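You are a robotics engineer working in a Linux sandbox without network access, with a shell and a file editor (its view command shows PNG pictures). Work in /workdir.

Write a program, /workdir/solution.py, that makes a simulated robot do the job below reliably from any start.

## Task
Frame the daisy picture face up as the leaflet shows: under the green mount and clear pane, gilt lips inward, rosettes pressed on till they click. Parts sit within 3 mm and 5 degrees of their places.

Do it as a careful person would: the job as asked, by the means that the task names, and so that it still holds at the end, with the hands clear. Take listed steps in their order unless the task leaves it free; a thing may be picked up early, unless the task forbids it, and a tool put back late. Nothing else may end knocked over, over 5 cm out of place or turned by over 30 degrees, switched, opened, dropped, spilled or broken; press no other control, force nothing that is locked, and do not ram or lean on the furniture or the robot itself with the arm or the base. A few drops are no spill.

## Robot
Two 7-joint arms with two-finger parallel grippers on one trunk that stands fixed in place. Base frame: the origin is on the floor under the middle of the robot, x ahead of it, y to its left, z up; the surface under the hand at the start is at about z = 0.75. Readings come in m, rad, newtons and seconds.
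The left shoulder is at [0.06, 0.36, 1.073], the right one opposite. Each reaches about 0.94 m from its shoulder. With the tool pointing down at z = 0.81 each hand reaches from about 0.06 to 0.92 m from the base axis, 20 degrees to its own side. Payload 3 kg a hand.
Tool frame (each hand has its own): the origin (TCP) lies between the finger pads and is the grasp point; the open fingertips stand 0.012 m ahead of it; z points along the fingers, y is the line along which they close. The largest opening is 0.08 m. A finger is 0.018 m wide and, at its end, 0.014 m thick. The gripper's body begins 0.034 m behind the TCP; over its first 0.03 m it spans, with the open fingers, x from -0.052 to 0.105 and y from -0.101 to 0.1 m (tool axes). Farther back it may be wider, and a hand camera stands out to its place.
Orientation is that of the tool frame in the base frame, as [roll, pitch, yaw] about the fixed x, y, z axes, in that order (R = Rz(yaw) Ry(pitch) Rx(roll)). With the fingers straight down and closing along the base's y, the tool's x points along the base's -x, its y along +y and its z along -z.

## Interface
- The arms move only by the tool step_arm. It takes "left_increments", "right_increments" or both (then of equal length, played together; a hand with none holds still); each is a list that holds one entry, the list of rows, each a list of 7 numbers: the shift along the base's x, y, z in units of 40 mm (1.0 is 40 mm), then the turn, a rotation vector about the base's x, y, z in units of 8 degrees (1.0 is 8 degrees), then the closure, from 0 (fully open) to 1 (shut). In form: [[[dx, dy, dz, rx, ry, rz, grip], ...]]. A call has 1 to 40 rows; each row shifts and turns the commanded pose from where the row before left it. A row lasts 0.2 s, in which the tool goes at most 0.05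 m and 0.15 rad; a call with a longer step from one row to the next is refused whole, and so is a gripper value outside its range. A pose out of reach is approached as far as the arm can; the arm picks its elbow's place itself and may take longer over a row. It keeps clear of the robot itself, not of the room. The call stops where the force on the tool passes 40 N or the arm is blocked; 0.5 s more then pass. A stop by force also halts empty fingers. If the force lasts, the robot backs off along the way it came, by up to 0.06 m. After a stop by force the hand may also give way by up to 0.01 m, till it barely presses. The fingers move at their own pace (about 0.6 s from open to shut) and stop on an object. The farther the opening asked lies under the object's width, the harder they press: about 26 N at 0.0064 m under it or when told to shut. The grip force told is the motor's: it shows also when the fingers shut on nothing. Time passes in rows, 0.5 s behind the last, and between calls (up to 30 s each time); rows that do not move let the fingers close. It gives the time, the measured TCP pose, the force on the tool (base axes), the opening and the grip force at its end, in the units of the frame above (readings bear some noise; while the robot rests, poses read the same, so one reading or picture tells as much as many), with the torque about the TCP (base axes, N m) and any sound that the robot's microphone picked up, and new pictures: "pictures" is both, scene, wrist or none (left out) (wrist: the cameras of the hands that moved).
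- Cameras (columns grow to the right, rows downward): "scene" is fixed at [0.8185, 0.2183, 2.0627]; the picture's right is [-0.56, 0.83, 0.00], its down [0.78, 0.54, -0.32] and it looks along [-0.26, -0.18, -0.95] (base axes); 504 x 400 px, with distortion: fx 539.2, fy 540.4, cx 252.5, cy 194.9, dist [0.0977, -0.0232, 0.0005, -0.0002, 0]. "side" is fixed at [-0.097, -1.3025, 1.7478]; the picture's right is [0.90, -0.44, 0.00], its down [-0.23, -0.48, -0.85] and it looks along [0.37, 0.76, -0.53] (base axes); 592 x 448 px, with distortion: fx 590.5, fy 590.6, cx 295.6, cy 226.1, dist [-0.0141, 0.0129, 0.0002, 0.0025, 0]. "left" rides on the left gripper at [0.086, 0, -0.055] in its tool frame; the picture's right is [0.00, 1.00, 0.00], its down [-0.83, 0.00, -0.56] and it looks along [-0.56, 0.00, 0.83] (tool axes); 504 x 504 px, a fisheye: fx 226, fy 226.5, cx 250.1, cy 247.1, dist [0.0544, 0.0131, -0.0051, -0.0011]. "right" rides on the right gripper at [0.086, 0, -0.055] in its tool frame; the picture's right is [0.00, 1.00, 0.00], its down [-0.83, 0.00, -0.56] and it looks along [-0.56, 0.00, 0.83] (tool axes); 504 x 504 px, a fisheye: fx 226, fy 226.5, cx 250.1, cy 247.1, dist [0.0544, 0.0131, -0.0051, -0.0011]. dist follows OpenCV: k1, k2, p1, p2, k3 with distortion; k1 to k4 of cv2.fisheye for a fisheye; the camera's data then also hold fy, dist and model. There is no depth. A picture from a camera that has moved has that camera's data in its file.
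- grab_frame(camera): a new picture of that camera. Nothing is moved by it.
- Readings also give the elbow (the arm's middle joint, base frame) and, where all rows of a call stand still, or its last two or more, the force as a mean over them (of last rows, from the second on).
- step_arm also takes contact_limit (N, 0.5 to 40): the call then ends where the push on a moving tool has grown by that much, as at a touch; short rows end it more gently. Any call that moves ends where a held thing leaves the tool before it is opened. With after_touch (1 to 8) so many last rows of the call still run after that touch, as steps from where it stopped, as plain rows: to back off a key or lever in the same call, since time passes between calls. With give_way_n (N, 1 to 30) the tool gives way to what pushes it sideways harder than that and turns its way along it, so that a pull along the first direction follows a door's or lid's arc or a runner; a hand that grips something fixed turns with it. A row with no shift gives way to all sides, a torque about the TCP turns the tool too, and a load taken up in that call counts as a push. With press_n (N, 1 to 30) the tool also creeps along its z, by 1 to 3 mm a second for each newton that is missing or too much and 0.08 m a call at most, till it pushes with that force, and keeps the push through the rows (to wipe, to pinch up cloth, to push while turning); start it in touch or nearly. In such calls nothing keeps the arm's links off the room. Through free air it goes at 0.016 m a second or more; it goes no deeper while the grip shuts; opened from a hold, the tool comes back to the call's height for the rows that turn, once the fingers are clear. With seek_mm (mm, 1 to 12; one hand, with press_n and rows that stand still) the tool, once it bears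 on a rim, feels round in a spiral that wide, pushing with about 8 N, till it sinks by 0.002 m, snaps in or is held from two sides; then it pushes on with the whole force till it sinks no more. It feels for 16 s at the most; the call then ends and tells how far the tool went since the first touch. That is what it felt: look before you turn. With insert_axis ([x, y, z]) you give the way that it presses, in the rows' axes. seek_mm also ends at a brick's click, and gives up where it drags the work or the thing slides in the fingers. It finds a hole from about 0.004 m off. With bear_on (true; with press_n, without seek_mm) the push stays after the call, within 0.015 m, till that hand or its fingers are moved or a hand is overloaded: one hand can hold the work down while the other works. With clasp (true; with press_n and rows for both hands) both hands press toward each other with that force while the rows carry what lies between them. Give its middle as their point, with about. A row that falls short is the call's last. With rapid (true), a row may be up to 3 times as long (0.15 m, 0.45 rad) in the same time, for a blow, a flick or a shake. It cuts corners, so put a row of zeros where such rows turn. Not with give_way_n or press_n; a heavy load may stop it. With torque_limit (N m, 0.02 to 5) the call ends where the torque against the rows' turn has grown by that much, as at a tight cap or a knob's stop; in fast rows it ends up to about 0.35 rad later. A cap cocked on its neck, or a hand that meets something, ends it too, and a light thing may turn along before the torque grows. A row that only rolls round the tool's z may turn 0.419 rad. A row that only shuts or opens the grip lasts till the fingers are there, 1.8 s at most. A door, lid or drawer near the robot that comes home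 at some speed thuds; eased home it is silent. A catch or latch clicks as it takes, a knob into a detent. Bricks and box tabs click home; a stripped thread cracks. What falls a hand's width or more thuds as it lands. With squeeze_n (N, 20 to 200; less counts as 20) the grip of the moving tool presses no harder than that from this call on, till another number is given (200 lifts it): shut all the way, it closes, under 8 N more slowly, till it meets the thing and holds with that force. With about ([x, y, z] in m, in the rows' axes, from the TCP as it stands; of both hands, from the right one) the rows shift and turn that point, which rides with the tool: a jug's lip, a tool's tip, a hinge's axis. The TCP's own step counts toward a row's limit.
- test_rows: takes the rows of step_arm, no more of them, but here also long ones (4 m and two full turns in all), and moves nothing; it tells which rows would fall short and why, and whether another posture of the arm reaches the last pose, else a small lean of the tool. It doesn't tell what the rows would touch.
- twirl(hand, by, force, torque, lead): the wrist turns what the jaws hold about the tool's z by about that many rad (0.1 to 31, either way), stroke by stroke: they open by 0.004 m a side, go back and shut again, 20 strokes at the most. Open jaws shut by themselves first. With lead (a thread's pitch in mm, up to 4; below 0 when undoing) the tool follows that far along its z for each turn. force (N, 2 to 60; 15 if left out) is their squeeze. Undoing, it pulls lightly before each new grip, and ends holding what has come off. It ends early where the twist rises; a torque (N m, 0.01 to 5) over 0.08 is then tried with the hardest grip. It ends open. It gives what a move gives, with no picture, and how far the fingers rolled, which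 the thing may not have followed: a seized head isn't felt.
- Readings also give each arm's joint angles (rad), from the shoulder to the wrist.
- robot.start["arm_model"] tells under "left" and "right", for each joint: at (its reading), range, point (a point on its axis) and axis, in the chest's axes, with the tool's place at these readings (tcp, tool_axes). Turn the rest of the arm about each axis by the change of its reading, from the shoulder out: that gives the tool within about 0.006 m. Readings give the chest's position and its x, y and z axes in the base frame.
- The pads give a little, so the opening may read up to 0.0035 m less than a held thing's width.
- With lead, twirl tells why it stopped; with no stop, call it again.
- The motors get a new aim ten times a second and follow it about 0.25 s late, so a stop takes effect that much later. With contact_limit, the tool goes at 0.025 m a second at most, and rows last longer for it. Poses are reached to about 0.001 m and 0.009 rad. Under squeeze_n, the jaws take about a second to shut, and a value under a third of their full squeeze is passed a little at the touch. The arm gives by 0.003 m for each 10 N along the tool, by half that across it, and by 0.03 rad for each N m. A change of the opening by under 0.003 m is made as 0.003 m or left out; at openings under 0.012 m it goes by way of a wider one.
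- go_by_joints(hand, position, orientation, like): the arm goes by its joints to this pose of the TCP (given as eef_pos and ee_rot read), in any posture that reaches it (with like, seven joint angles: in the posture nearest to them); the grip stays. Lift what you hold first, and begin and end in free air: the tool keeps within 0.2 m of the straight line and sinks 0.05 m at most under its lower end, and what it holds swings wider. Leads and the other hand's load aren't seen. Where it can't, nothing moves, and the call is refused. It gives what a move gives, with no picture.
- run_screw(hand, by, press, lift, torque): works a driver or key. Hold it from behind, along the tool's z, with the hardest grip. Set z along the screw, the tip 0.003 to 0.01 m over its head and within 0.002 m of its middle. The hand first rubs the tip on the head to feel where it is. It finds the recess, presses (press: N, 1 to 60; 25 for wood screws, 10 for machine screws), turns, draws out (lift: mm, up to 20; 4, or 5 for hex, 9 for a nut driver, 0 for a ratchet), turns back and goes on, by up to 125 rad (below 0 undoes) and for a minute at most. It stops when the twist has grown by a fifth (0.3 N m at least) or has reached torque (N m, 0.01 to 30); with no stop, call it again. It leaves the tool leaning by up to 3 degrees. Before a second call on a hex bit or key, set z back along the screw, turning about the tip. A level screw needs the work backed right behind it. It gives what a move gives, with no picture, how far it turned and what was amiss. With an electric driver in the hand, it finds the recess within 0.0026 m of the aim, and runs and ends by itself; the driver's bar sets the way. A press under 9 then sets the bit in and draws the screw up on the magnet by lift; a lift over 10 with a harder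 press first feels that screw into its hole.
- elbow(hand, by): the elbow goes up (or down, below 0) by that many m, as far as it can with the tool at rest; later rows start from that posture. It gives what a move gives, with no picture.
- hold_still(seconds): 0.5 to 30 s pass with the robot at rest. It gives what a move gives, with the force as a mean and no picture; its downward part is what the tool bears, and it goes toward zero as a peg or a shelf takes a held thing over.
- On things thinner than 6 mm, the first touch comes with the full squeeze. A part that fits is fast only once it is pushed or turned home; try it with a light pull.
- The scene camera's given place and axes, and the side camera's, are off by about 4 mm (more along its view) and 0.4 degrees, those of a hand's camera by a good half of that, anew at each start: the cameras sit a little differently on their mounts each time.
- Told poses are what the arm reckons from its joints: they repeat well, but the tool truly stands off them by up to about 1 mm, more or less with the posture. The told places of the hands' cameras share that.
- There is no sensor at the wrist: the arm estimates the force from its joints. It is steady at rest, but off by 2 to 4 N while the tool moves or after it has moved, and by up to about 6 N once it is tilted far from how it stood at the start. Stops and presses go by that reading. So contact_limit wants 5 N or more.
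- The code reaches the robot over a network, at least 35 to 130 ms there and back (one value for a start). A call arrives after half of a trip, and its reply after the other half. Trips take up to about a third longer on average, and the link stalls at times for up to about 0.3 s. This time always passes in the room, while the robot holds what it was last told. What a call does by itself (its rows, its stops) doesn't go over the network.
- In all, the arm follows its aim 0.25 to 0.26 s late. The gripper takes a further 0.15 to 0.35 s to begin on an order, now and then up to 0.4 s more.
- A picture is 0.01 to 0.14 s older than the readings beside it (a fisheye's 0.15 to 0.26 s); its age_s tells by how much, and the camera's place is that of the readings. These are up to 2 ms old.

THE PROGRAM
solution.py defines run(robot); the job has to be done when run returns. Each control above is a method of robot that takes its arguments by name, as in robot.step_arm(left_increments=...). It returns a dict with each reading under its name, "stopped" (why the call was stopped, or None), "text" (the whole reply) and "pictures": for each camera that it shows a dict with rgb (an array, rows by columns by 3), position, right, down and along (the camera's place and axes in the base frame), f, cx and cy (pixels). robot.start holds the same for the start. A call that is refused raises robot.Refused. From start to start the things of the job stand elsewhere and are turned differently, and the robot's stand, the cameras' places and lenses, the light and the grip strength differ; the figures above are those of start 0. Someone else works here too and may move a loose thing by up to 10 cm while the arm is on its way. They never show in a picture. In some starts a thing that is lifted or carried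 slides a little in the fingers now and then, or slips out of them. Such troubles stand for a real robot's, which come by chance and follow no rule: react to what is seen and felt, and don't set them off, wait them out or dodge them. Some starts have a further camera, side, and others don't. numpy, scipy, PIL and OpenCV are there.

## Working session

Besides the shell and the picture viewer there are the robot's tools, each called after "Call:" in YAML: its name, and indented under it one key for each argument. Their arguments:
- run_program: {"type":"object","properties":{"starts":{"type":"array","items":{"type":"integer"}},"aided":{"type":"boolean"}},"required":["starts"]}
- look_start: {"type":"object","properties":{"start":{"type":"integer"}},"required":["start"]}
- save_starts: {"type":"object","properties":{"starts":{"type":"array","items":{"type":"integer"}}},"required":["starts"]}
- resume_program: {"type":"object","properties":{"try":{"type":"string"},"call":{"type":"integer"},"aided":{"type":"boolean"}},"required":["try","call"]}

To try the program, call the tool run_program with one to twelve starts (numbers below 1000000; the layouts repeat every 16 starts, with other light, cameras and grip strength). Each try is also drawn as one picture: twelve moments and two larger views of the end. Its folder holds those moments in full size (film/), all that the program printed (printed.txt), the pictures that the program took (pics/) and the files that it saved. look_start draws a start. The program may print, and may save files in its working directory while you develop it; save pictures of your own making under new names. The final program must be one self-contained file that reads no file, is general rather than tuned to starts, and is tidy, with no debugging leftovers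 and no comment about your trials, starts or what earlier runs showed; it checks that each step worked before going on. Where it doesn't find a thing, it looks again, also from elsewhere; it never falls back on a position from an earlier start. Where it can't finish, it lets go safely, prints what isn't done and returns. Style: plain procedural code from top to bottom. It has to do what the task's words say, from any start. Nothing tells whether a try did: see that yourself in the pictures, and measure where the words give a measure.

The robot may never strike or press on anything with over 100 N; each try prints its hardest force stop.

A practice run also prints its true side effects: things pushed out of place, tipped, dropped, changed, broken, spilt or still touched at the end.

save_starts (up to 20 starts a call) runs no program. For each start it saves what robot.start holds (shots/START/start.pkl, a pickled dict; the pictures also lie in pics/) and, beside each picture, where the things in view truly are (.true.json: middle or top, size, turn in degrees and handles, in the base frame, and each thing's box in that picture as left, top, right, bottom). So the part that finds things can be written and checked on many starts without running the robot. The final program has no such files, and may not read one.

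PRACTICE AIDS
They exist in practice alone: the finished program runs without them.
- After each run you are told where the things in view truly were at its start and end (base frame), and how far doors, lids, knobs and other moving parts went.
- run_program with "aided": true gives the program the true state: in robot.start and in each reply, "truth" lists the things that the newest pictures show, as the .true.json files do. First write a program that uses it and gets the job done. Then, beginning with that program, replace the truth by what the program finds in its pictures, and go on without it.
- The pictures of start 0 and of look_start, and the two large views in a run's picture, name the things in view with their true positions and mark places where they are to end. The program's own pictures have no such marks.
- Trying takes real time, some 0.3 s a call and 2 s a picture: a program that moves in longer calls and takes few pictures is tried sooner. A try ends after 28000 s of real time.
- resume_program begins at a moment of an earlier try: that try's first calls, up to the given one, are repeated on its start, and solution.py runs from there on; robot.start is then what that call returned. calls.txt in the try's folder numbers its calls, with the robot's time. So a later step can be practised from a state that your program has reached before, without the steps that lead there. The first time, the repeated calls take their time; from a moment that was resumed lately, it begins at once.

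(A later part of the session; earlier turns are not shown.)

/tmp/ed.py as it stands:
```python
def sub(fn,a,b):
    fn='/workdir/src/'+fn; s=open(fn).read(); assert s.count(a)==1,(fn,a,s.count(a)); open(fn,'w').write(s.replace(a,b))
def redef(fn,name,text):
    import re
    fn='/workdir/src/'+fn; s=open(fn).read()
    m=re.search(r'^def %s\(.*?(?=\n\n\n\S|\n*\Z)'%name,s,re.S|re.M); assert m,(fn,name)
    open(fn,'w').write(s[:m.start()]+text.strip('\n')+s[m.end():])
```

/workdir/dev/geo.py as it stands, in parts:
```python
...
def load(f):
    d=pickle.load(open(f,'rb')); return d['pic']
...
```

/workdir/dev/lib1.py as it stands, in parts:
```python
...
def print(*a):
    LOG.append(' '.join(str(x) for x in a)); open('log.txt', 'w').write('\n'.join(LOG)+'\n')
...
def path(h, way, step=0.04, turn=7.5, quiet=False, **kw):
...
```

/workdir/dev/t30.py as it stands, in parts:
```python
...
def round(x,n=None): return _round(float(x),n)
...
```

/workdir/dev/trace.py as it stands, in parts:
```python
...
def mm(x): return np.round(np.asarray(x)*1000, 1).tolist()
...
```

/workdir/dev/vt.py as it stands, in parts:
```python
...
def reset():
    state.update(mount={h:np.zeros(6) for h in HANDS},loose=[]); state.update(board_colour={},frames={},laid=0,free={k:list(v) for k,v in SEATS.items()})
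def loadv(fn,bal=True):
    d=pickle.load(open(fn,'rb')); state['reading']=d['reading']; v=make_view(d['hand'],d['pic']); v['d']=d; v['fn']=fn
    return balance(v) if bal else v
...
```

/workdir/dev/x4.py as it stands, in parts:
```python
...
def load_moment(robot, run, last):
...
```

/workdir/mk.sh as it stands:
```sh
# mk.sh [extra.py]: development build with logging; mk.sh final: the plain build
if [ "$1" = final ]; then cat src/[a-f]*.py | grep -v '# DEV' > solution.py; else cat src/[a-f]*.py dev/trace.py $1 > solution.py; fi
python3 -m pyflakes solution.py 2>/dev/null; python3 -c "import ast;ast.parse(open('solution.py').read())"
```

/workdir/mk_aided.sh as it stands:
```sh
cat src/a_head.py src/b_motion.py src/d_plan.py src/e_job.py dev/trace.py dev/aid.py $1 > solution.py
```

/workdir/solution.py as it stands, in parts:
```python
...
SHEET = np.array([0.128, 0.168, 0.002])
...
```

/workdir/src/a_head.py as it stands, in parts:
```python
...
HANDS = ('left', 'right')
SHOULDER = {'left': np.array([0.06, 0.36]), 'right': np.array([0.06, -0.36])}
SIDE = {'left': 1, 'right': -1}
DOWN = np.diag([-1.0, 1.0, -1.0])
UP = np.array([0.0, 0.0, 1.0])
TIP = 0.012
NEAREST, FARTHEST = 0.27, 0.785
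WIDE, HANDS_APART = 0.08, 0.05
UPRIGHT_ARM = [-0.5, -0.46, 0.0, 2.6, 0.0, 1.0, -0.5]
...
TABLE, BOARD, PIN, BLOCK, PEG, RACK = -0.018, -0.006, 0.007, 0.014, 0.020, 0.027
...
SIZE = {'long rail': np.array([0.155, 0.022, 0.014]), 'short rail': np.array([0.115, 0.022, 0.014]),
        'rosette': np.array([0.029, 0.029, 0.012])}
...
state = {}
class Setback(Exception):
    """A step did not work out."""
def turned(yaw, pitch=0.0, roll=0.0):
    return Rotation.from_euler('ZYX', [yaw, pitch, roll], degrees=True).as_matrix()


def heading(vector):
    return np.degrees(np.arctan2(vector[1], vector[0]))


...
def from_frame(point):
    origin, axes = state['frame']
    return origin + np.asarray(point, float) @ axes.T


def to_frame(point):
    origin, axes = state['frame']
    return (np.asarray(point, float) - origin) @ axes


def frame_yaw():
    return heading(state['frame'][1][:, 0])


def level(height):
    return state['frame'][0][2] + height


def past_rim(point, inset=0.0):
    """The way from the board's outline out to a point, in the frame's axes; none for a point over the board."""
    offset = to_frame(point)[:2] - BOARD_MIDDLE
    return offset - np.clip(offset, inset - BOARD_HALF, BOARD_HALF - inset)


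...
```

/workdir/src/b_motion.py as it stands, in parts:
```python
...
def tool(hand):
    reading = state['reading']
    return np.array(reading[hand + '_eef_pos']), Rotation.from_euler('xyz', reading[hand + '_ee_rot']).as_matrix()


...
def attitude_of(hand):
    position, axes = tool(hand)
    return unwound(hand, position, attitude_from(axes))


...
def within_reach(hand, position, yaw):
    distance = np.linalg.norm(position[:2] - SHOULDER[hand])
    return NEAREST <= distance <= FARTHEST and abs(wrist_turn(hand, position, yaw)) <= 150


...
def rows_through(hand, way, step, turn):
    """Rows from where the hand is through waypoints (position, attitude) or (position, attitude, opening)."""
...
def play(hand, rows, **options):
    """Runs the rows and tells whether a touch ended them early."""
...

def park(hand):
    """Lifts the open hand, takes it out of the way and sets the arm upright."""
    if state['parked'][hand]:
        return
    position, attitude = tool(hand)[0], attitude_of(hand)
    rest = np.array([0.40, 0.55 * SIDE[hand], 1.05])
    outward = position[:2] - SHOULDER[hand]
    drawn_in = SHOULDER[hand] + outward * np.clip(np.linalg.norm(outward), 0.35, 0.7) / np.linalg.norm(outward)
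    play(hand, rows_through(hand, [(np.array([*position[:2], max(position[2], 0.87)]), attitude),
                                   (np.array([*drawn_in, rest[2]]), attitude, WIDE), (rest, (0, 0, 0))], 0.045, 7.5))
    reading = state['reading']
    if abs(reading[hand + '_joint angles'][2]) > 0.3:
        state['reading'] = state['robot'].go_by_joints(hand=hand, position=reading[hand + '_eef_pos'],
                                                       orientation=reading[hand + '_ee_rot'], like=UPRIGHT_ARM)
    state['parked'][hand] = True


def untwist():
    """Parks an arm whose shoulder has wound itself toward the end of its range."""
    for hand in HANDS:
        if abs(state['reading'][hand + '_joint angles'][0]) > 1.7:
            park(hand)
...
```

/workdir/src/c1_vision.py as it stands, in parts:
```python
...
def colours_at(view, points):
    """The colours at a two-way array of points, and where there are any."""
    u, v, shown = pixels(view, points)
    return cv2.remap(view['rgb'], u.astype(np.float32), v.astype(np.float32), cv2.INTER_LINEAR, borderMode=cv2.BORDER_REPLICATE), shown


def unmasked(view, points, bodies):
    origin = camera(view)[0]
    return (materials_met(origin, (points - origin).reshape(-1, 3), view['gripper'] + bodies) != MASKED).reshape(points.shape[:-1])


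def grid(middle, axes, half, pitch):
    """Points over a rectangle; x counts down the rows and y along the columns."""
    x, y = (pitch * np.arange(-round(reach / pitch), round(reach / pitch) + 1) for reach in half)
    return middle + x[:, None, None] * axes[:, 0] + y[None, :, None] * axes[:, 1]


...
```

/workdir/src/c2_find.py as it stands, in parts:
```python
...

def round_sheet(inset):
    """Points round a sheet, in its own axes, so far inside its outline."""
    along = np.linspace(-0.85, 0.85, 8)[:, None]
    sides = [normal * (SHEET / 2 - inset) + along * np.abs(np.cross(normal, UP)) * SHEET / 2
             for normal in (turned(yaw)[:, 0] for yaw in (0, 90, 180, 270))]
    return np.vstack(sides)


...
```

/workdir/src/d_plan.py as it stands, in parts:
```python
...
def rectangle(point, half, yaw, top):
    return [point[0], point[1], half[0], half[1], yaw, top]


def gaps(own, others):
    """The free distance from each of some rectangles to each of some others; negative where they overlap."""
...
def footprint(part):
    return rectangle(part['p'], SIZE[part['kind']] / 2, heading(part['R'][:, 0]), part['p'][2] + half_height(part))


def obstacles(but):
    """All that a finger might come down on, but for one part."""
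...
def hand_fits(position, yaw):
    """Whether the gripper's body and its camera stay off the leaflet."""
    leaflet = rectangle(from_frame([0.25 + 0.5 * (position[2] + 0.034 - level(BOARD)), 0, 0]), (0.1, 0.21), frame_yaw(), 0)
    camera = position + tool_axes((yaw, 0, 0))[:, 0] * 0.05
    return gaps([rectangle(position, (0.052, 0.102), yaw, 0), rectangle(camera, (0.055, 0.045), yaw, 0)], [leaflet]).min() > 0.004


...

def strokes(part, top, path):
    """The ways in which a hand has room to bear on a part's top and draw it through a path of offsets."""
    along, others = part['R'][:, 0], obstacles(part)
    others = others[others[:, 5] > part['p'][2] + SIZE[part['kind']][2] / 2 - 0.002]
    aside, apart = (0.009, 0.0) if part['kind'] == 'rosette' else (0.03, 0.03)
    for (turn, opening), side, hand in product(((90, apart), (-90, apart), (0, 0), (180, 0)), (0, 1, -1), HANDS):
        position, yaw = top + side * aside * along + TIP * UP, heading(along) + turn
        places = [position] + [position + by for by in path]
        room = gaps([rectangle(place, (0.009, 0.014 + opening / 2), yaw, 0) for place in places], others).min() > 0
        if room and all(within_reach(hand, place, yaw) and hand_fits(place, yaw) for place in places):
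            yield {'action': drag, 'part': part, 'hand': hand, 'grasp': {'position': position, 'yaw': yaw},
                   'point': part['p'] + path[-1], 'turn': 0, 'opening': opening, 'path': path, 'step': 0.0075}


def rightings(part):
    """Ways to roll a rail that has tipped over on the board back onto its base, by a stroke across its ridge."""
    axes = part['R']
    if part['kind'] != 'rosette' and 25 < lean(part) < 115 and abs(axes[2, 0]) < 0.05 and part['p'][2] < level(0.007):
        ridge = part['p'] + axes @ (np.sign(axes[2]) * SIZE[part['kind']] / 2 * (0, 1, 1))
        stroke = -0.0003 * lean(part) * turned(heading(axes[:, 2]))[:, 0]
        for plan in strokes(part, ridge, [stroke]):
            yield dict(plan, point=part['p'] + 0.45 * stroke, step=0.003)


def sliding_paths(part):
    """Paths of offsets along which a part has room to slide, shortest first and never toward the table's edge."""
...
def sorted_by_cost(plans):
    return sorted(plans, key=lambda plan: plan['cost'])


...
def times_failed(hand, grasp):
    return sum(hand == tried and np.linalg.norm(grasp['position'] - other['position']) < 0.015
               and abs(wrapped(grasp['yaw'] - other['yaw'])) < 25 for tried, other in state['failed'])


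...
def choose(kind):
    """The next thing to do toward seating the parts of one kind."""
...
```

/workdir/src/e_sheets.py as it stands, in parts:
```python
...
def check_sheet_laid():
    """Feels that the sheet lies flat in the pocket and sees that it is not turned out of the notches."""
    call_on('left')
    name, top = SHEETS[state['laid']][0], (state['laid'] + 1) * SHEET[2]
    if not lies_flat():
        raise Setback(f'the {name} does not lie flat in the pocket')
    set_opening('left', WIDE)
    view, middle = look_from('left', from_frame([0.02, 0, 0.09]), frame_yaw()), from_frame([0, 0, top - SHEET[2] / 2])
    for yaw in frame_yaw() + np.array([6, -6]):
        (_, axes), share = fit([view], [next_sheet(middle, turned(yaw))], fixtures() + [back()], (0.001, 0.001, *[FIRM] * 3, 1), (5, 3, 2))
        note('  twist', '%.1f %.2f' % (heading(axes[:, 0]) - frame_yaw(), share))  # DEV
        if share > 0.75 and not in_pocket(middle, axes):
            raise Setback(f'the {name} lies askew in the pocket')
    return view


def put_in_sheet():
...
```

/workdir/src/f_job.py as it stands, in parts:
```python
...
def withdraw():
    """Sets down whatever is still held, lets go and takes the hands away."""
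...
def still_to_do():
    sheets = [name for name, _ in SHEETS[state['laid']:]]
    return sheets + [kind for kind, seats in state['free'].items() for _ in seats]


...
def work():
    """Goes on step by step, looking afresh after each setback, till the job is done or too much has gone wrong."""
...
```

```bash
cd /workdir && python3 - <<'E'
exec(open('/tmp/ed.py').read())
redef('b_motion.py','park','''
def park(hand):
    """Lifts the open hand, takes it out of the way and sets the arm upright; a tightly folded arm rises at a slant."""
    if state['parked'][hand]:
        return
    position, attitude = tool(hand)[0], attitude_of(hand)
    rest = np.array([0.40, 0.55 * SIDE[hand], 1.05])
    outward = position[:2] - SHOULDER[hand]
    at_ease = SHOULDER[hand] + outward * np.clip(np.linalg.norm(outward), 0.35, 0.7) / np.linalg.norm(outward)
    for first in (position[:2], at_ease):
        way = [(np.array([*first, max(tool(hand)[0][2], 0.87)]), attitude), (np.array([*at_ease, rest[2]]), attitude, WIDE)]
        play(hand, rows_through(hand, way + [(rest, (0, 0, 0))], 0.045, 7.5))
        if np.linalg.norm(tool(hand)[0] - rest) < 0.02:
            break
    if tool(hand)[0][2] < 0.95:
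        raise Setback(f'the {hand} hand does not rise')
    if abs(state['reading'][hand + '_joint angles'][2]) > 0.3 or np.linalg.norm(tool(hand)[0] - rest) > 0.02:
        upright = Rotation.from_matrix(DOWN).as_euler('xyz').tolist()
        state['reading'] = state['robot'].go_by_joints(hand=hand, position=rest.tolist(), orientation=upright, like=UPRIGHT_ARM)
    state['parked'][hand] = True
''')
redef('d_plan.py','strokes','''
def strokes(part, top, path):
    """The ways in which a hand has room to bear on a part's top and draw it through a path of offsets, or through its first stretch.

    The longer ones come first, and those that fold the arm tightly last.
    """
    along, others = part['R'][:, 0], obstacles(part)
    others = others[others[:, 5] > part['p'][2] + SIZE[part['kind']][2] / 2 - 0.002]
    aside, apart = (0.009, 0.0) if part['kind'] == 'rosette' else (0.03, 0.03)
    found = []
    for (turn, opening), side, hand in product(((90, apart), (-90, apart), (0, 0), (180, 0)), (0, 1, -1), HANDS):
        position, yaw, places = top + side * aside * along + TIP * UP, heading(along) + turn, []
        for place in [position] + [position + by for by in path]:
            room = gaps([rectangle(place, (0.009, 0.014 + opening / 2), yaw, 0)], others).min() > 0
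            if not (room and within_reach(hand, place, yaw) and hand_fits(place, yaw)):
                break
            places.append(place)
        stretch = path[:len(places) - 1] if places else []
        if len(stretch) >= min(len(path), 3):
            folded = min(np.linalg.norm(place[:2] - SHOULDER[hand]) for place in places) < AT_EASE
            found.append({'action': drag, 'part': part, 'hand': hand, 'grasp': {'position': position, 'yaw': yaw}, 'turn': 0,
                          'point': part['p'] + stretch[-1], 'opening': opening, 'path': stretch, 'step': 0.006,
                          'cost': 10 * folded - len(stretch)})
    return sorted_by_cost(found)
''')
sub('a_head.py',"NEAREST, FARTHEST = 0.27, 0.785","NEAREST, AT_EASE, FARTHEST = 0.27, 0.31, 0.785")
E
awk '$2>512 && $2<520' runs/057_start140/calls.txt; cat > dev/x12.py <<'E'
def run(robot):
    load_moment(robot, '057_start140', 32); h = 'right'; state['opening'][h] = 0.03
    print(mm(tool(h)[0]), attitude_of(h), state['reading']['right_joint angles'], state['reading']['right_elbow'], state['reading']['right_contact_force'])
    state['upset'] = True; withdraw()
    print(mm(tool(h)[0]), attitude_of(h), state['reading']['right_joint angles'])
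    goal = len(still_to_do()) - 1
    full = globals()['still_to_do']
    globals()['still_to_do'] = lambda: full() if len(full()) > goal else []
    globals()['MOST_SETBACKS'] = 2
    work(); withdraw()
E
sh mk.sh "dev/x4.py dev/x12.py"
```

```text
267 512.8 s step_arm
268 515.8 s step_arm
269 517.1 s step_arm
270 517.9 s step_arm
271 519.4 s step_arm
```

Call:
resume_program:
  try: "057_start140"
  call: 269

```text
start 140: the program ran to its end; ended at 694 s after 80 calls; force stops 1, the hardest at 40 N; side effects: none; picture: runs/059_start140/film.png
truly, at the start (base frame, m): frame back middle [0.525, -0.08, 0.775], turned -90.0 degrees; finished daisy picture middle [0.515, 0.119, 0.851], turned 90.0 degrees; window mount middle [0.515, 0.174, 0.851], turned -90.0 degrees; acrylic pane middle [0.515, 0.219, 0.851], turned 90.0 degrees; long frame rail middle [0.645, -0.37, 0.769], turned 41.0 degrees; long frame rail middle [0.525, -0.315, 0.769], turned -90.0 degrees; short frame rail middle [0.456, -0.354, 0.769], turned 78.0 degrees; short frame rail middle [0.344, -0.314, 0.757], turned -90.0 degrees; corner rosette middle [0.391, 0.104, 0.768], turned -76.0 degrees; corner rosette middle [0.349, -0.037, 0.765], turned 59.0 degrees; corner rosette middle [0.359, -0.121, 0.768], turned -110.0 degrees; corner rosette middle [0.479, -0.22, 0.768], turned 52.0 degrees; leaflet middle [0.772, -0.08, 0.895], turned -90.0 degrees; framing drawing board middle [0.615, -0.08, 0.773], turned -90.0 degrees
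truly, at the end (base frame, m): frame back middle [0.526, -0.079, 0.775], turned -91.0 degrees; finished daisy picture middle [0.525, -0.078, 0.769], turned -91.0 degrees; window mount middle [0.525, -0.078, 0.771], turned -91.0 degrees; acrylic pane middle [0.526, -0.078, 0.773], turned -91.0 degrees; long frame rail middle [0.457, -0.077, 0.775], turned 89.0 degrees; long frame rail middle [0.595, -0.08, 0.775], turned -91.0 degrees; short frame rail middle [0.524, -0.168, 0.775], turned 179.0 degrees; short frame rail middle [0.527, 0.011, 0.775], turned 0.0 degrees; corner rosette middle [0.392, 0.105, 0.768], turned -76.0 degrees; corner rosette middle [0.349, -0.037, 0.764], turned 59.0 degrees; corner rosette middle [0.36, -0.12, 0.768], turned -110.0 degrees; corner rosette middle [0.48, -0.219, 0.768], turned 52.0 degrees; daisy card set middle [0.64, -0.757, 0.759], turned -93.0 degrees
[345.4, -331.5, 801.3] [1.80000000e+02 1.14591559e-01 9.12523289e-02] [-0.714, 0.052, 0.672, 3.03, -0.457, 0.077, -2.728] [0.1551, -0.3739, 1.385] [-0.8, 1.0, 0.5]
While withdrawing: the right hand does not rise
[348.7, -331.1, 804.7] [ 1.80114592e+02  2.29183118e-01 -3.39565494e-02] [-0.932, 0.038, 0.922, 3.032, -0.353, 0.089, -2.801]
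Setback: the right hand does not rise
```

```bash
cd /workdir && grep -v "rosette \[" runs/059_start140/log.txt | cut -c1-200 | head -40
```

```text
 519.2    TEXT park ['right hand out of reach, approached as far as the arm can: row 1 (row 1: joint 4 at its end (1 is at the shoul']
 520.8    TEXT park ['right hand out of reach, approached as far as the arm can: row 1 (row 1: joint 4 at its end (1 is at the shoul']
 521.6    TEXT park ['right hand out of reach, approached as far as the arm can: row 1 (row 1: joint 4 at its end (1 is at the shoul']
 522.8    TEXT park ['right hand out of reach, approached as far as the arm can: row 1 (row 1: joint 4 at its end (1 is at the shoul']
 522.8 RAISE next_step Setback('the right hand does not rise')
 538.6   follow [0.5, 0.1, -0.0] 0.33 435
 541.9   follow [-0.2, 0.3, -0.0] 0.32 458
 569.0 survey 
         short rail [-182.4, -269.8, -11.0] yaw 90 lean 0 sh 0.89 
 600.7 close left short rail [-182.5, -268.9, -11.0] yaw 90 lean 0 sh 0.93
 600.7 PLAN drag left short rail None [-0.0, 30.0, 19.0] 180 0
 608.8    touch slide [0.2, -0.6, 9.6] [-0.4, 0.3, 2.2]
 630.2 close right short rail [-182.4, -307.1, -11.0] yaw 90 lean 0 sh 0.87
 630.2 PLAN put_on right short rail (0, 0.089, 0.007, 180) [0.1, -40.5, 7.5] 90 90
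 644.7    free pick_up [-0.2, -0.6, 0.2] [-0.2, 0.8, 1.1]
 648.2    free pick_up [0.3, -0.7, -0.4] [0.0, 0.6, 4.1]
 658.5   follow [-0.2, 1.3, -0.4] -0.90 244
 658.5   held [-40.6, 1.0, 9.7] vs plan [-0.1, 1.0, 2.8] [0.4 0.2 0. ]
 664.1    free lower_rail [0.4, 0.1, 0.4] [-0.9, -0.5, 3.0]
 669.5    touch lower_rail [-0.1, -0.2, 3.4] [0.4, -1.2, 1.3]
 670.9    free lower_rail [0.0, -0.1, 1.3] [-0.4, -2.8, 3.8]
 682.3   felt -0.1
```

```bash
cd /workdir && python3 - <<'E'
exec(open('/tmp/ed.py').read())
redef('b_motion.py','park','''
def park(hand):
    """Lifts the open hand, takes it out of the way and sets the arm upright; an arm too folded to rise first reaches out a little."""
    if state['parked'][hand]:
        return
    attitude, rest = attitude_of(hand), np.array([0.40, 0.55 * SIDE[hand], 1.05])
    distance = np.linalg.norm(tool(hand)[0][:2] - SHOULDER[hand])
    outward = (tool(hand)[0][:2] - SHOULDER[hand]) / distance
    high = np.array([*(SHOULDER[hand] + outward * np.clip(distance, 0.35, 0.7)), rest[2]])
    for reach in (0, 0.035):
        x, y, z = tool(hand)[0] + reach * np.array([*outward, 0.3])
        way = [(np.array([x, y, z]), attitude), (np.array([x, y, max(z, 0.87)]), attitude), (high, attitude, WIDE), (rest, (0, 0, 0))]
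        play(hand, rows_through(hand, way, 0.045, 7.5))
        if tool(hand)[0][2] > 0.95:
            break
    else:
        raise Setback(f'the {hand} hand does not rise')
    if abs(state['reading'][hand + '_joint angles'][2]) > 0.3 or np.linalg.norm(tool(hand)[0] - rest) > 0.02:
        upright = Rotation.from_matrix(DOWN).as_euler('xyz').tolist()
        state['reading'] = state['robot'].go_by_joints(hand=hand, position=rest.tolist(), orientation=upright, like=UPRIGHT_ARM)
    state['parked'][hand] = True
''')
s=open('dev/x12.py').read(); open('dev/x12.py','w').write(s[:s.index("    goal =")])
E
sh mk.sh "dev/x4.py dev/x12.py"
```

```text
(no output)
```

Call:
resume_program:
  try: "057_start140"
  call: 269

```text
start 140: the program ran to its end; ended at 530 s after 4 calls; force stops 0; side effects: none; picture: runs/060_start140/film.png
truly, at the start (base frame, m): frame back middle [0.525, -0.08, 0.775], turned -90.0 degrees; finished daisy picture middle [0.515, 0.119, 0.851], turned 90.0 degrees; window mount middle [0.515, 0.174, 0.851], turned -90.0 degrees; acrylic pane middle [0.515, 0.219, 0.851], turned 90.0 degrees; long frame rail middle [0.645, -0.37, 0.769], turned 41.0 degrees; long frame rail middle [0.525, -0.315, 0.769], turned -90.0 degrees; short frame rail middle [0.456, -0.354, 0.769], turned 78.0 degrees; short frame rail middle [0.344, -0.314, 0.757], turned -90.0 degrees; corner rosette middle [0.391, 0.104, 0.768], turned -76.0 degrees; corner rosette middle [0.349, -0.037, 0.765], turned 59.0 degrees; corner rosette middle [0.359, -0.121, 0.768], turned -110.0 degrees; corner rosette middle [0.479, -0.22, 0.768], turned 52.0 degrees; leaflet middle [0.772, -0.08, 0.895], turned -90.0 degrees; framing drawing board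 middle [0.615, -0.08, 0.773], turned -90.0 degrees
truly, at the end (base frame, m): frame back middle [0.526, -0.081, 0.775], turned -90.0 degrees; finished daisy picture middle [0.525, -0.081, 0.769], turned -90.0 degrees; window mount middle [0.525, -0.081, 0.771], turned -90.0 degrees; acrylic pane middle [0.525, -0.081, 0.773], turned -90.0 degrees; long frame rail middle [0.456, -0.081, 0.775], turned 90.0 degrees; long frame rail middle [0.594, -0.08, 0.775], turned -90.0 degrees; short frame rail middle [0.526, -0.169, 0.775], turned -180.0 degrees; short frame rail middle [0.344, -0.35, 0.757], turned -90.0 degrees; corner rosette middle [0.391, 0.104, 0.768], turned -76.0 degrees; corner rosette middle [0.349, -0.037, 0.765], turned 58.0 degrees; corner rosette middle [0.359, -0.121, 0.768], turned -110.0 degrees; corner rosette middle [0.479, -0.22, 0.768], turned 52.0 degrees; daisy card set middle [0.64, -0.757, 0.759], turned -93.0 degrees
[345.4, -331.5, 801.3] [1.80000000e+02 1.14591559e-01 9.12523289e-02] [-0.714, 0.052, 0.672, 3.03, -0.457, 0.077, -2.728] [0.1551, -0.3739, 1.385] [-0.8, 1.0, 0.5]
[400.5, -549.3, 1049.9] [-0.09125233 -0.22918312 -0.20584389] [-0.522, -0.464, 0.016, 2.601, 0.005, 1.002, -0.51]
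```

```bash
cd /workdir && cat > dev/t40.py <<'E'
# t40.py first count: the planner alone on random layouts
exec(open('dev/vt.py').read())
def note(*a): pass
def mm(x): return np.round(np.asarray(x)*1000).astype(int).tolist()
def can_follow(plan, from_here=True):
    d=np.linalg.norm(plan['grasp']['position'][:2]-SHOULDER[plan['hand']])
    if not from_here: return d>0.33
    return times_failed(plan['hand'],plan['grasp'])<2 and d>0.285 and np.linalg.norm(plan['grasp']['position'][:2])>0.27
def layout(seed):
    g=np.random.default_rng(seed); reset(); state.update(laid=3,failed=[])
    state['frame']=(np.array([g.choice([.475,.525,.575,.625,.675]),g.choice([-.08,-.03,.02,.07]),.768]),np.eye(3))
    for kind,x,y in (('long rail',55,-235),('long rail',0,-235),('short rail',-55,-235),('short rail',-110,-235),('rosette',-134,95),('rosette',-134,32),('rosette',-134,-31),('rosette',-134,-94)):
        for _ in range(1000):
            p=np.array([x,y,0])/1e3+turned(g.uniform(0,360))[:,0]*0.13*np.sqrt(g.uniform()); yaw=g.uniform(0,360) if g.uniform()<.7 else 90
            if kind=='rosette' and y==95 and g.uniform()<.6: p=np.array([g.uniform(-.17,.14),g.uniform(.12,.38),0])
            if p[0]<-.182: continue
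            part=dict(kind=kind,p=from_frame(p),R=turned(yaw),seen_by=set()); h=SIZE[kind][2]/2
            off=past_rim(part['p'])
            if not off.any(): part['p'][2]=level(BOARD+h)
            elif gaps([footprint(part)],obstacles(part)[:1]).min()>0: part['p'][2]=level(TABLE+h)
            elif kind=='rosette' and np.linalg.norm(off)<0.01: part['p'][2]=level(BOARD+0.002); part['R']=turned(heading(off),38)
            else: continue
            if gaps([footprint(part)],obstacles(part)[1:]).min()>0.004: state['loose'].append(part); break
for seed in range(int(sys.argv[1]),int(sys.argv[1])+int(sys.argv[2])):
    layout(seed); acts=[]; t0=time.time()
    try:
        while still_to_do():
            if len(acts)>25: raise Setback('loop')
            pl=choose(still_to_do()[0]); part=pl['part']; a=pl['action'].__name__; acts.append(a)
            if a=='put_on': state['free'][part['kind']].remove(pl['seat']); state['loose']=[o for o in state['loose'] if o is not part]
            elif a=='lay_down': part.update(p=pl['point'],R=turned(pl['turn']+heading(part['R'][:,0])))
            else: part.update(p=pl['point']); state['failed'].append((pl['hand'],pl['grasp']))
        print(seed,'ok',[a for a in acts if a!='put_on'],'%.0fs'%(time.time()-t0),flush=True)
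    except Setback as e:
        print(seed,'FAIL',e,mm(state['frame'][0][:2]),[(mm(to_frame(p['p'])),round(heading(p['R'][:,0]))) for p in state['loose'] if p['kind']==still_to_do()[0]],[a for a in acts if a!='put_on'][-4:],flush=True)
E
(timeout 500 python3 dev/t40.py 0 150 > /tmp/o1 2>&1 & timeout 500 python3 dev/t40.py 1000 150 > /tmp/o2 2>&1; wait); cat /tmp/o1 /tmp/o2 | grep -c ok;  cat /tmp/o1 /tmp/o2 | grep -c drag; cat /tmp/o1 /tmp/o2 | grep -v " ok " | cut -c1-200
```

```text
293
39
10 FAIL there is no way to take a long rail [625, 70] [([126, -154, 1], 90)] ['lay_down']
18 FAIL there is no way to take a long rail [675, -30] [([125, -229, 1], 135)] ['lay_down']
20 FAIL there is no way to take a rosette [675, -30] [([119, 172, 0], -153)] []
101 FAIL there is no way to take a long rail [525, 70] [([121, -211, 1], 141)] ['drag', 'lay_down', 'lay_down']
1090 FAIL there is no way to take a long rail [525, 20] [([161, -243, 1], -26)] ['lay_down']
1099 FAIL there is no way to take a long rail [525, -80] [([124, -211, 1], -50)] []
1132 FAIL there is no way to take a long rail [675, -80] [([125, -199, 1], 90)] []
```

```bash
cd /workdir && python3 - <<'E'
exec(open('/tmp/ed.py').read())
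sub('d_plan.py',"""    aside, apart = (0.009, 0.0) if part['kind'] == 'rosette' else (0.03, 0.03)
    found = []
    for (turn, opening), side, hand in product(((90, apart), (-90, apart), (0, 0), (180, 0)), (0, 1, -1), HANDS):
        position, yaw, places = top + side * aside * along + TIP * UP, heading(along) + turn, []
""","""    asides, apart = ((0, 0.009, -0.009), 0) if part['kind'] == 'rosette' else ((0, 0.03, -0.03, 0.06, -0.06), 0.03)
    fingers = [(heading(along) + turn, opening) for turn, opening in ((90, apart), (-90, apart), (0, 0), (180, 0))] + [(frame_yaw(), 0)]
    found = []
    for (yaw, opening), aside, hand in product(fingers, asides, HANDS):
        if abs(aside) + opening / 2 + 0.005 > SIZE[part['kind']][0] / 2:
            continue
        position, places = top + aside * along + TIP * UP, []
""")
sub('d_plan.py',"'cost': 10 * folded - len(stretch)})","'cost': 10 * folded + 5 * (abs(aside) > 0.03) - len(stretch)})")
E
(for s in 10 18 20 101; do timeout 200 python3 dev/t40.py $s 1; done > /tmp/o1 2>&1 & for s in 1090 1099 1132; do timeout 200 python3 dev/t40.py $s 1; done > /tmp/o2 2>&1; wait); cat /tmp/o1 /tmp/o2 | cut -c1-200; grep -h drag /tmp/o1 | wc -l
```

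```text
10 FAIL there is no way to take a long rail [625, 70] [([126, -154, 1], 90)] ['lay_down']
18 ok ['drag'] 0s
20 ok ['drag', 'lay_down'] 0s
101 ok ['drag', 'drag'] 1s
1090 ok ['drag'] 1s
1099 ok ['drag', 'lay_down'] 1s
1132 FAIL there is no way to take a long rail [675, -80] [([125, -199, 1], 90)] []
3
```

```bash
cd /workdir && python3 - <<'E'
exec(open('/tmp/ed.py').read())
redef('d_plan.py','strokes','''
def strokes(part, top, path):
    """The ways in which a hand has room to bear on a part's top and draw it through a path of offsets, or its first stretch.

    Long strokes that bear near the part's middle come first, and those that fold the arm tightly last.
    """
    along, others, found = part['R'][:, 0], obstacles(part), []
    others = others[others[:, 5] > part['p'][2] + SIZE[part['kind']][2] / 2 - 0.002]
    spots, apart = ((0, 0.009, -0.009), 0) if part['kind'] == 'rosette' else ((0, 0.03, -0.03, 0.06, -0.06), 0.03)
    fingers = [(heading(along) + turn, opening) for turn, opening in ((90, apart), (-90, apart), (0, 0), (180, 0))]
    for (yaw, opening), spot, nearer, hand in product(fingers + [(frame_yaw(), 0)], spots, (0, 0.012), HANDS):
        position, places = top + spot * along - nearer * state['frame'][1][:, 0] + TIP * UP, []
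        for place in [position] + [position + by for by in path]:
            room = gaps([rectangle(place, (0.009, 0.014 + opening / 2), yaw, 0)], others).min() > 0
            if not (room and within_reach(hand, place, yaw) and hand_fits(place, yaw)):
                break
            places.append(place)
        if len(places) > min(len(path), 3) and abs(spot) + opening / 2 + 0.005 < SIZE[part['kind']][0] / 2:
            stretch, folded = path[:len(places) - 1], min(np.linalg.norm(place[:2] - SHOULDER[hand]) for place in places) < AT_EASE
            found.append({'action': drag, 'part': part, 'hand': hand, 'grasp': {'position': position, 'yaw': yaw}, 'turn': 0,
                          'point': part['p'] + stretch[-1], 'opening': opening, 'path': stretch, 'step': 0.006,
                          'cost': 10 * folded + 8 * (nearer > 0) + 5 * (abs(spot) > 0.03) - len(stretch)})
    return sorted_by_cost(found)
''')
E
(timeout 550 python3 dev/t40.py 0 300 > /tmp/o1 2>&1 & timeout 550 python3 dev/t40.py 1000 300 > /tmp/o2 2>&1; wait); cat /tmp/o1 /tmp/o2 | grep -c ok;  cat /tmp/o1 /tmp/o2 | grep -c drag; cat /tmp/o1 /tmp/o2 | grep -v " ok " | cut -c1-200; cat /tmp/o1 /tmp/o2 | awk '{print $NF+0, $0}' | sort -n | tail -3 | cut -c1-200
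```

```text
599
92
291 FAIL there is no way to take a short rail [475, -80] [([-181, -308, -11], 90)] ['drag', 'drag', 'drag', 'drag']
1 87 ok ['drag', 'lay_down'] 1s
1 93 ok ['drag', 'lay_down', 'drag', 'lay_down'] 1s
1 97 ok ['drag'] 1s
```

```bash
cd /workdir && cat > dev/t41.py <<'E'
exec(open('dev/t30.py').read().split("if __name__")[0])
ims=[]; out=[]
for f in sorted(glob.glob('runs/0[1-5]*/*_check_sheet_laid.pkl')):
    d=pickle.load(open(f,'rb'))
    if d['state']['laid']!=0: continue
    state.update(copy.deepcopy(d['state'])); v=loadv(f)
    c,shown=colours_at(v,P:=grid(from_frame([0,0,0.002]),state['frame'][1],(0.045,0.065),0.003))
    ok=shown&unmasked(v,P,[]); b=np.log(c[...,2]/c[...,0])[ok]
    out.append((np.percentile(b,90)-np.percentile(b,10),np.percentile(b,90),np.percentile(b,10),ok.mean(),f[5:25]))
    if len(out)%14==1: ims.append(v['picture']['rgb'][::2,::2,::-1])
out.sort(); print(len(out)); 
for o in out[:5]+out[-2:]: print(np.round(o[:4],2),o[4])
for f in sorted(glob.glob('runs/057_start13[2-4]/*_find_racked_sheet.pkl'))[:1]+sorted(glob.glob('runs/057_start13[2-4]/*_look_at_held_sheet.pkl'))[:1]: ims.append(pickle.load(open(f,'rb'))['pic']['rgb'][::2,::2,::-1])
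ims=ims[-8:]; ims+=[ims[0]*0]*(-len(ims)%4)
cv2.imwrite('/tmp/a.png',np.vstack([np.hstack(ims[i:i+4]) for i in range(0,len(ims),4)]))
E
python3 dev/t41.py
```

```text
41
[0.38 0.54 0.16 1.  ] 054_start0/010_check
[0.39 0.54 0.15 1.  ] 044_start0/010_check
[0.39 0.53 0.15 1.  ] 054_start2/010_check
[0.39 0.54 0.15 1.  ] 033_start2/012_check
[0.39 0.54 0.15 1.  ] 044_start4/010_check
[0.41 0.56 0.15 1.  ] 057_start137/010_che
[0.42 0.56 0.14 1.  ] 043_start131/010_che
```

View /tmp/a.png

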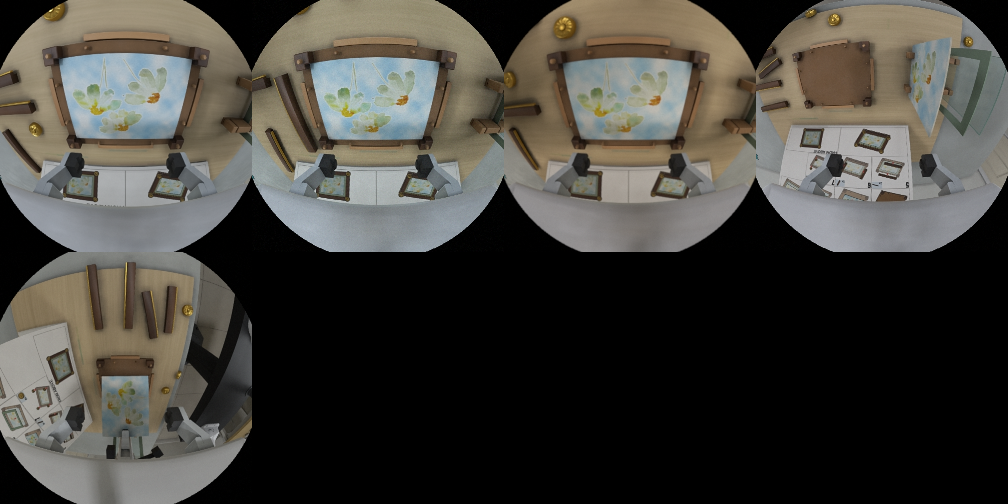

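```bash
cd /workdir && python3 - <<'E'
exec(open('/tmp/ed.py').read())
sub('c2_find.py',"def round_sheet(inset):",'''def shows_daisies(view):
    """Whether the pocket shows both blue sky and pale petals, rather than one plain colour."""
    colours, _ = colours_at(view, grid(from_frame([0, 0, SHEET[2]]), state['frame'][1], SHEET[:2] / 2 - 0.019, 0.003))
    return np.ptp(np.percentile(np.log(colours[..., 2] / colours[..., 0]), (10, 90))) > 0.2


def round_sheet(inset):''')
sub('e_sheets.py',"""lies askew in the pocket')
""","""lies askew in the pocket')
    if name == 'picture' and not shows_daisies(view):
        raise Setback('the picture does not lie face up')
""")
E
cat > mk.sh <<'E'
# mk.sh [extra.py]: development build with logging; mk.sh final: the plain build
python3 - "$1" <<'P'
import glob,sys
parts=[open(f).read().strip('\n') for f in sorted(glob.glob('src/[a-f]*.py'))]
text='\n\n\n'.join(parts)+'\n'
if sys.argv[1]=='final': text=''.join(l for l in text.splitlines(True) if '# DEV' not in l)
else: text+=''.join(open(f).read() for f in ['dev/trace.py']+sys.argv[1].split())
open('solution.py','w').write(text)
P
python3 -m pyflakes solution.py 2>/dev/null; python3 -c "import ast;ast.parse(open('solution.py').read())"
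E
sh mk.sh final; awk 'length>132{print FNR": "length": "$0}' solution.py; python3 -m pyflakes --version; python3 -m pycodestyle --version; wc solution.py
```

```text
236: 134:     """Lifts the open hand, takes it out of the way and sets the arm upright; an arm too folded to rise first reaches out a little."""
245: 134:         way = [(np.array([x, y, z]), attitude), (np.array([x, y, max(z, 0.87)]), attitude), (high, attitude, WIDE), (rest, (0, 0, 0))]
351: 134:     'pins': [box(corner * place, (0.002, 0.002), 0, PIN, NOTHING) for corner in CORNERS for place in ((0.072, 0.045), (0.03, 0.092))],
359: 140:     'jaw': [box((0, thick / 2), (0.01, thick / 2), -0.034, end, MASKED) for thick, end in ((0.015, TIP), (0.021, -0.004), (0.028, -0.013))],
475: 135:     return cv2.remap(view['rgb'], u.astype(np.float32), v.astype(np.float32), cv2.INTER_LINEAR, borderMode=cv2.BORDER_REPLICATE), shown
617: 134:             rating = np.minimum(rating, mean_over(tone, 41, 51) - mean_over(tone * shown, 55, 65) / (mean_over(shown, 55, 65) + 1e-6))
703: 138:     points = grid(rail['p'] + 0.007 * UP, np.column_stack([along, np.cross(UP, along)]), (SIZE[rail['kind']][0] / 2 - 0.01, 0.011), 0.001)
793: 133:     return fixtures() + [back()] + ([board()] if past_rim(part['p']).any() else []) + laid_sheets() + [body(other) for other in near]
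873: 134:     state['loose'] = [part for kind in SEATS for part in [part for part in likely if part['kind'] == kind][:len(state['free'][kind])]]
890: 138:     (('left', -0.04, 0.27, 0), ('left', -0.04, 0.05, -60), ('right', -0.04, -0.1, 0), ('right', -0.04, -0.32, 0), ('right', 0, -0.2, 90)),
946: 137:         follow_frame(look_from('left', from_frame([0.02, 0, height]), frame_yaw()), [], (0.01, 0.01, FIRM, FIRM, FIRM, 2), (14, 7, 3, 2))
966: 145:     for start, doubt in ((guess, (0.005, 0.005, 0.005, 3, 3, 3)), (resting(*guess, np.zeros(3), 0.0015)[0], (0.005, 0.005, 0.001, 0.5, 0.5, 3))):
982: 134:     for places, needed in ((((0.04, 0.34), (0.04, 0.2), (0.04, 0.04)), 0.86), (((-0.04, -0.08), (-0.06, 0.14), (-0.04, 0.44)), 0.62)):
994: 138:     fits = [fit([view], [next_sheet(middle + by, axes)], fixtures(), (0.004, 0.004, 0.0005, 0.2, 0.2, 3), (12, 6, 3, 2)) for by in slides]
1309: 133:             outward = np.linalg.norm(past_rim(end)) > (0.09 if past_rim(start).any() else 0) or (dx < 0 and to_frame(end)[0] < -0.14)
1316: 138:     """Ways to slide a part with the fingertips, a stretch at a time, to where the fingers can take it, if possible with some to spare."""
1357: 137:     return arm_follows(hand, way + route(grasp['position'], grasp['yaw'], *carried_to(part, grasp, plan['point'], plan['turn']), height))
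1533: 142:         if (sure and steep) or tool_axes(attitude)[2, 2] > -0.3 or not (passes(plan['approach'][::-1], room) and passes(plan['swing'], room)):
1631: 137:             onto_others = by @ state['frame'][1][:, 1] > 0.005 and reaches_into(edge_points([next_sheet(*end)]), waiting_sheets(), 0.003)
1674: 139:         (_, axes), share = fit([view], [next_sheet(middle, turned(yaw))], fixtures() + [back()], (0.001, 0.001, *[FIRM] * 3, 1), (5, 3, 2))
1756: 146:     in_giver, in_taker = (tool_axes((grasp['yaw'], 0, 0)).T @ (part['p'] - grasp['position']) for grasp in (plan['grasp'], plan['then']['grasp']))
 1931 12205 96439 solution.py
python3.13: No module named pyflakes
python3.13: No module named pycodestyle
```

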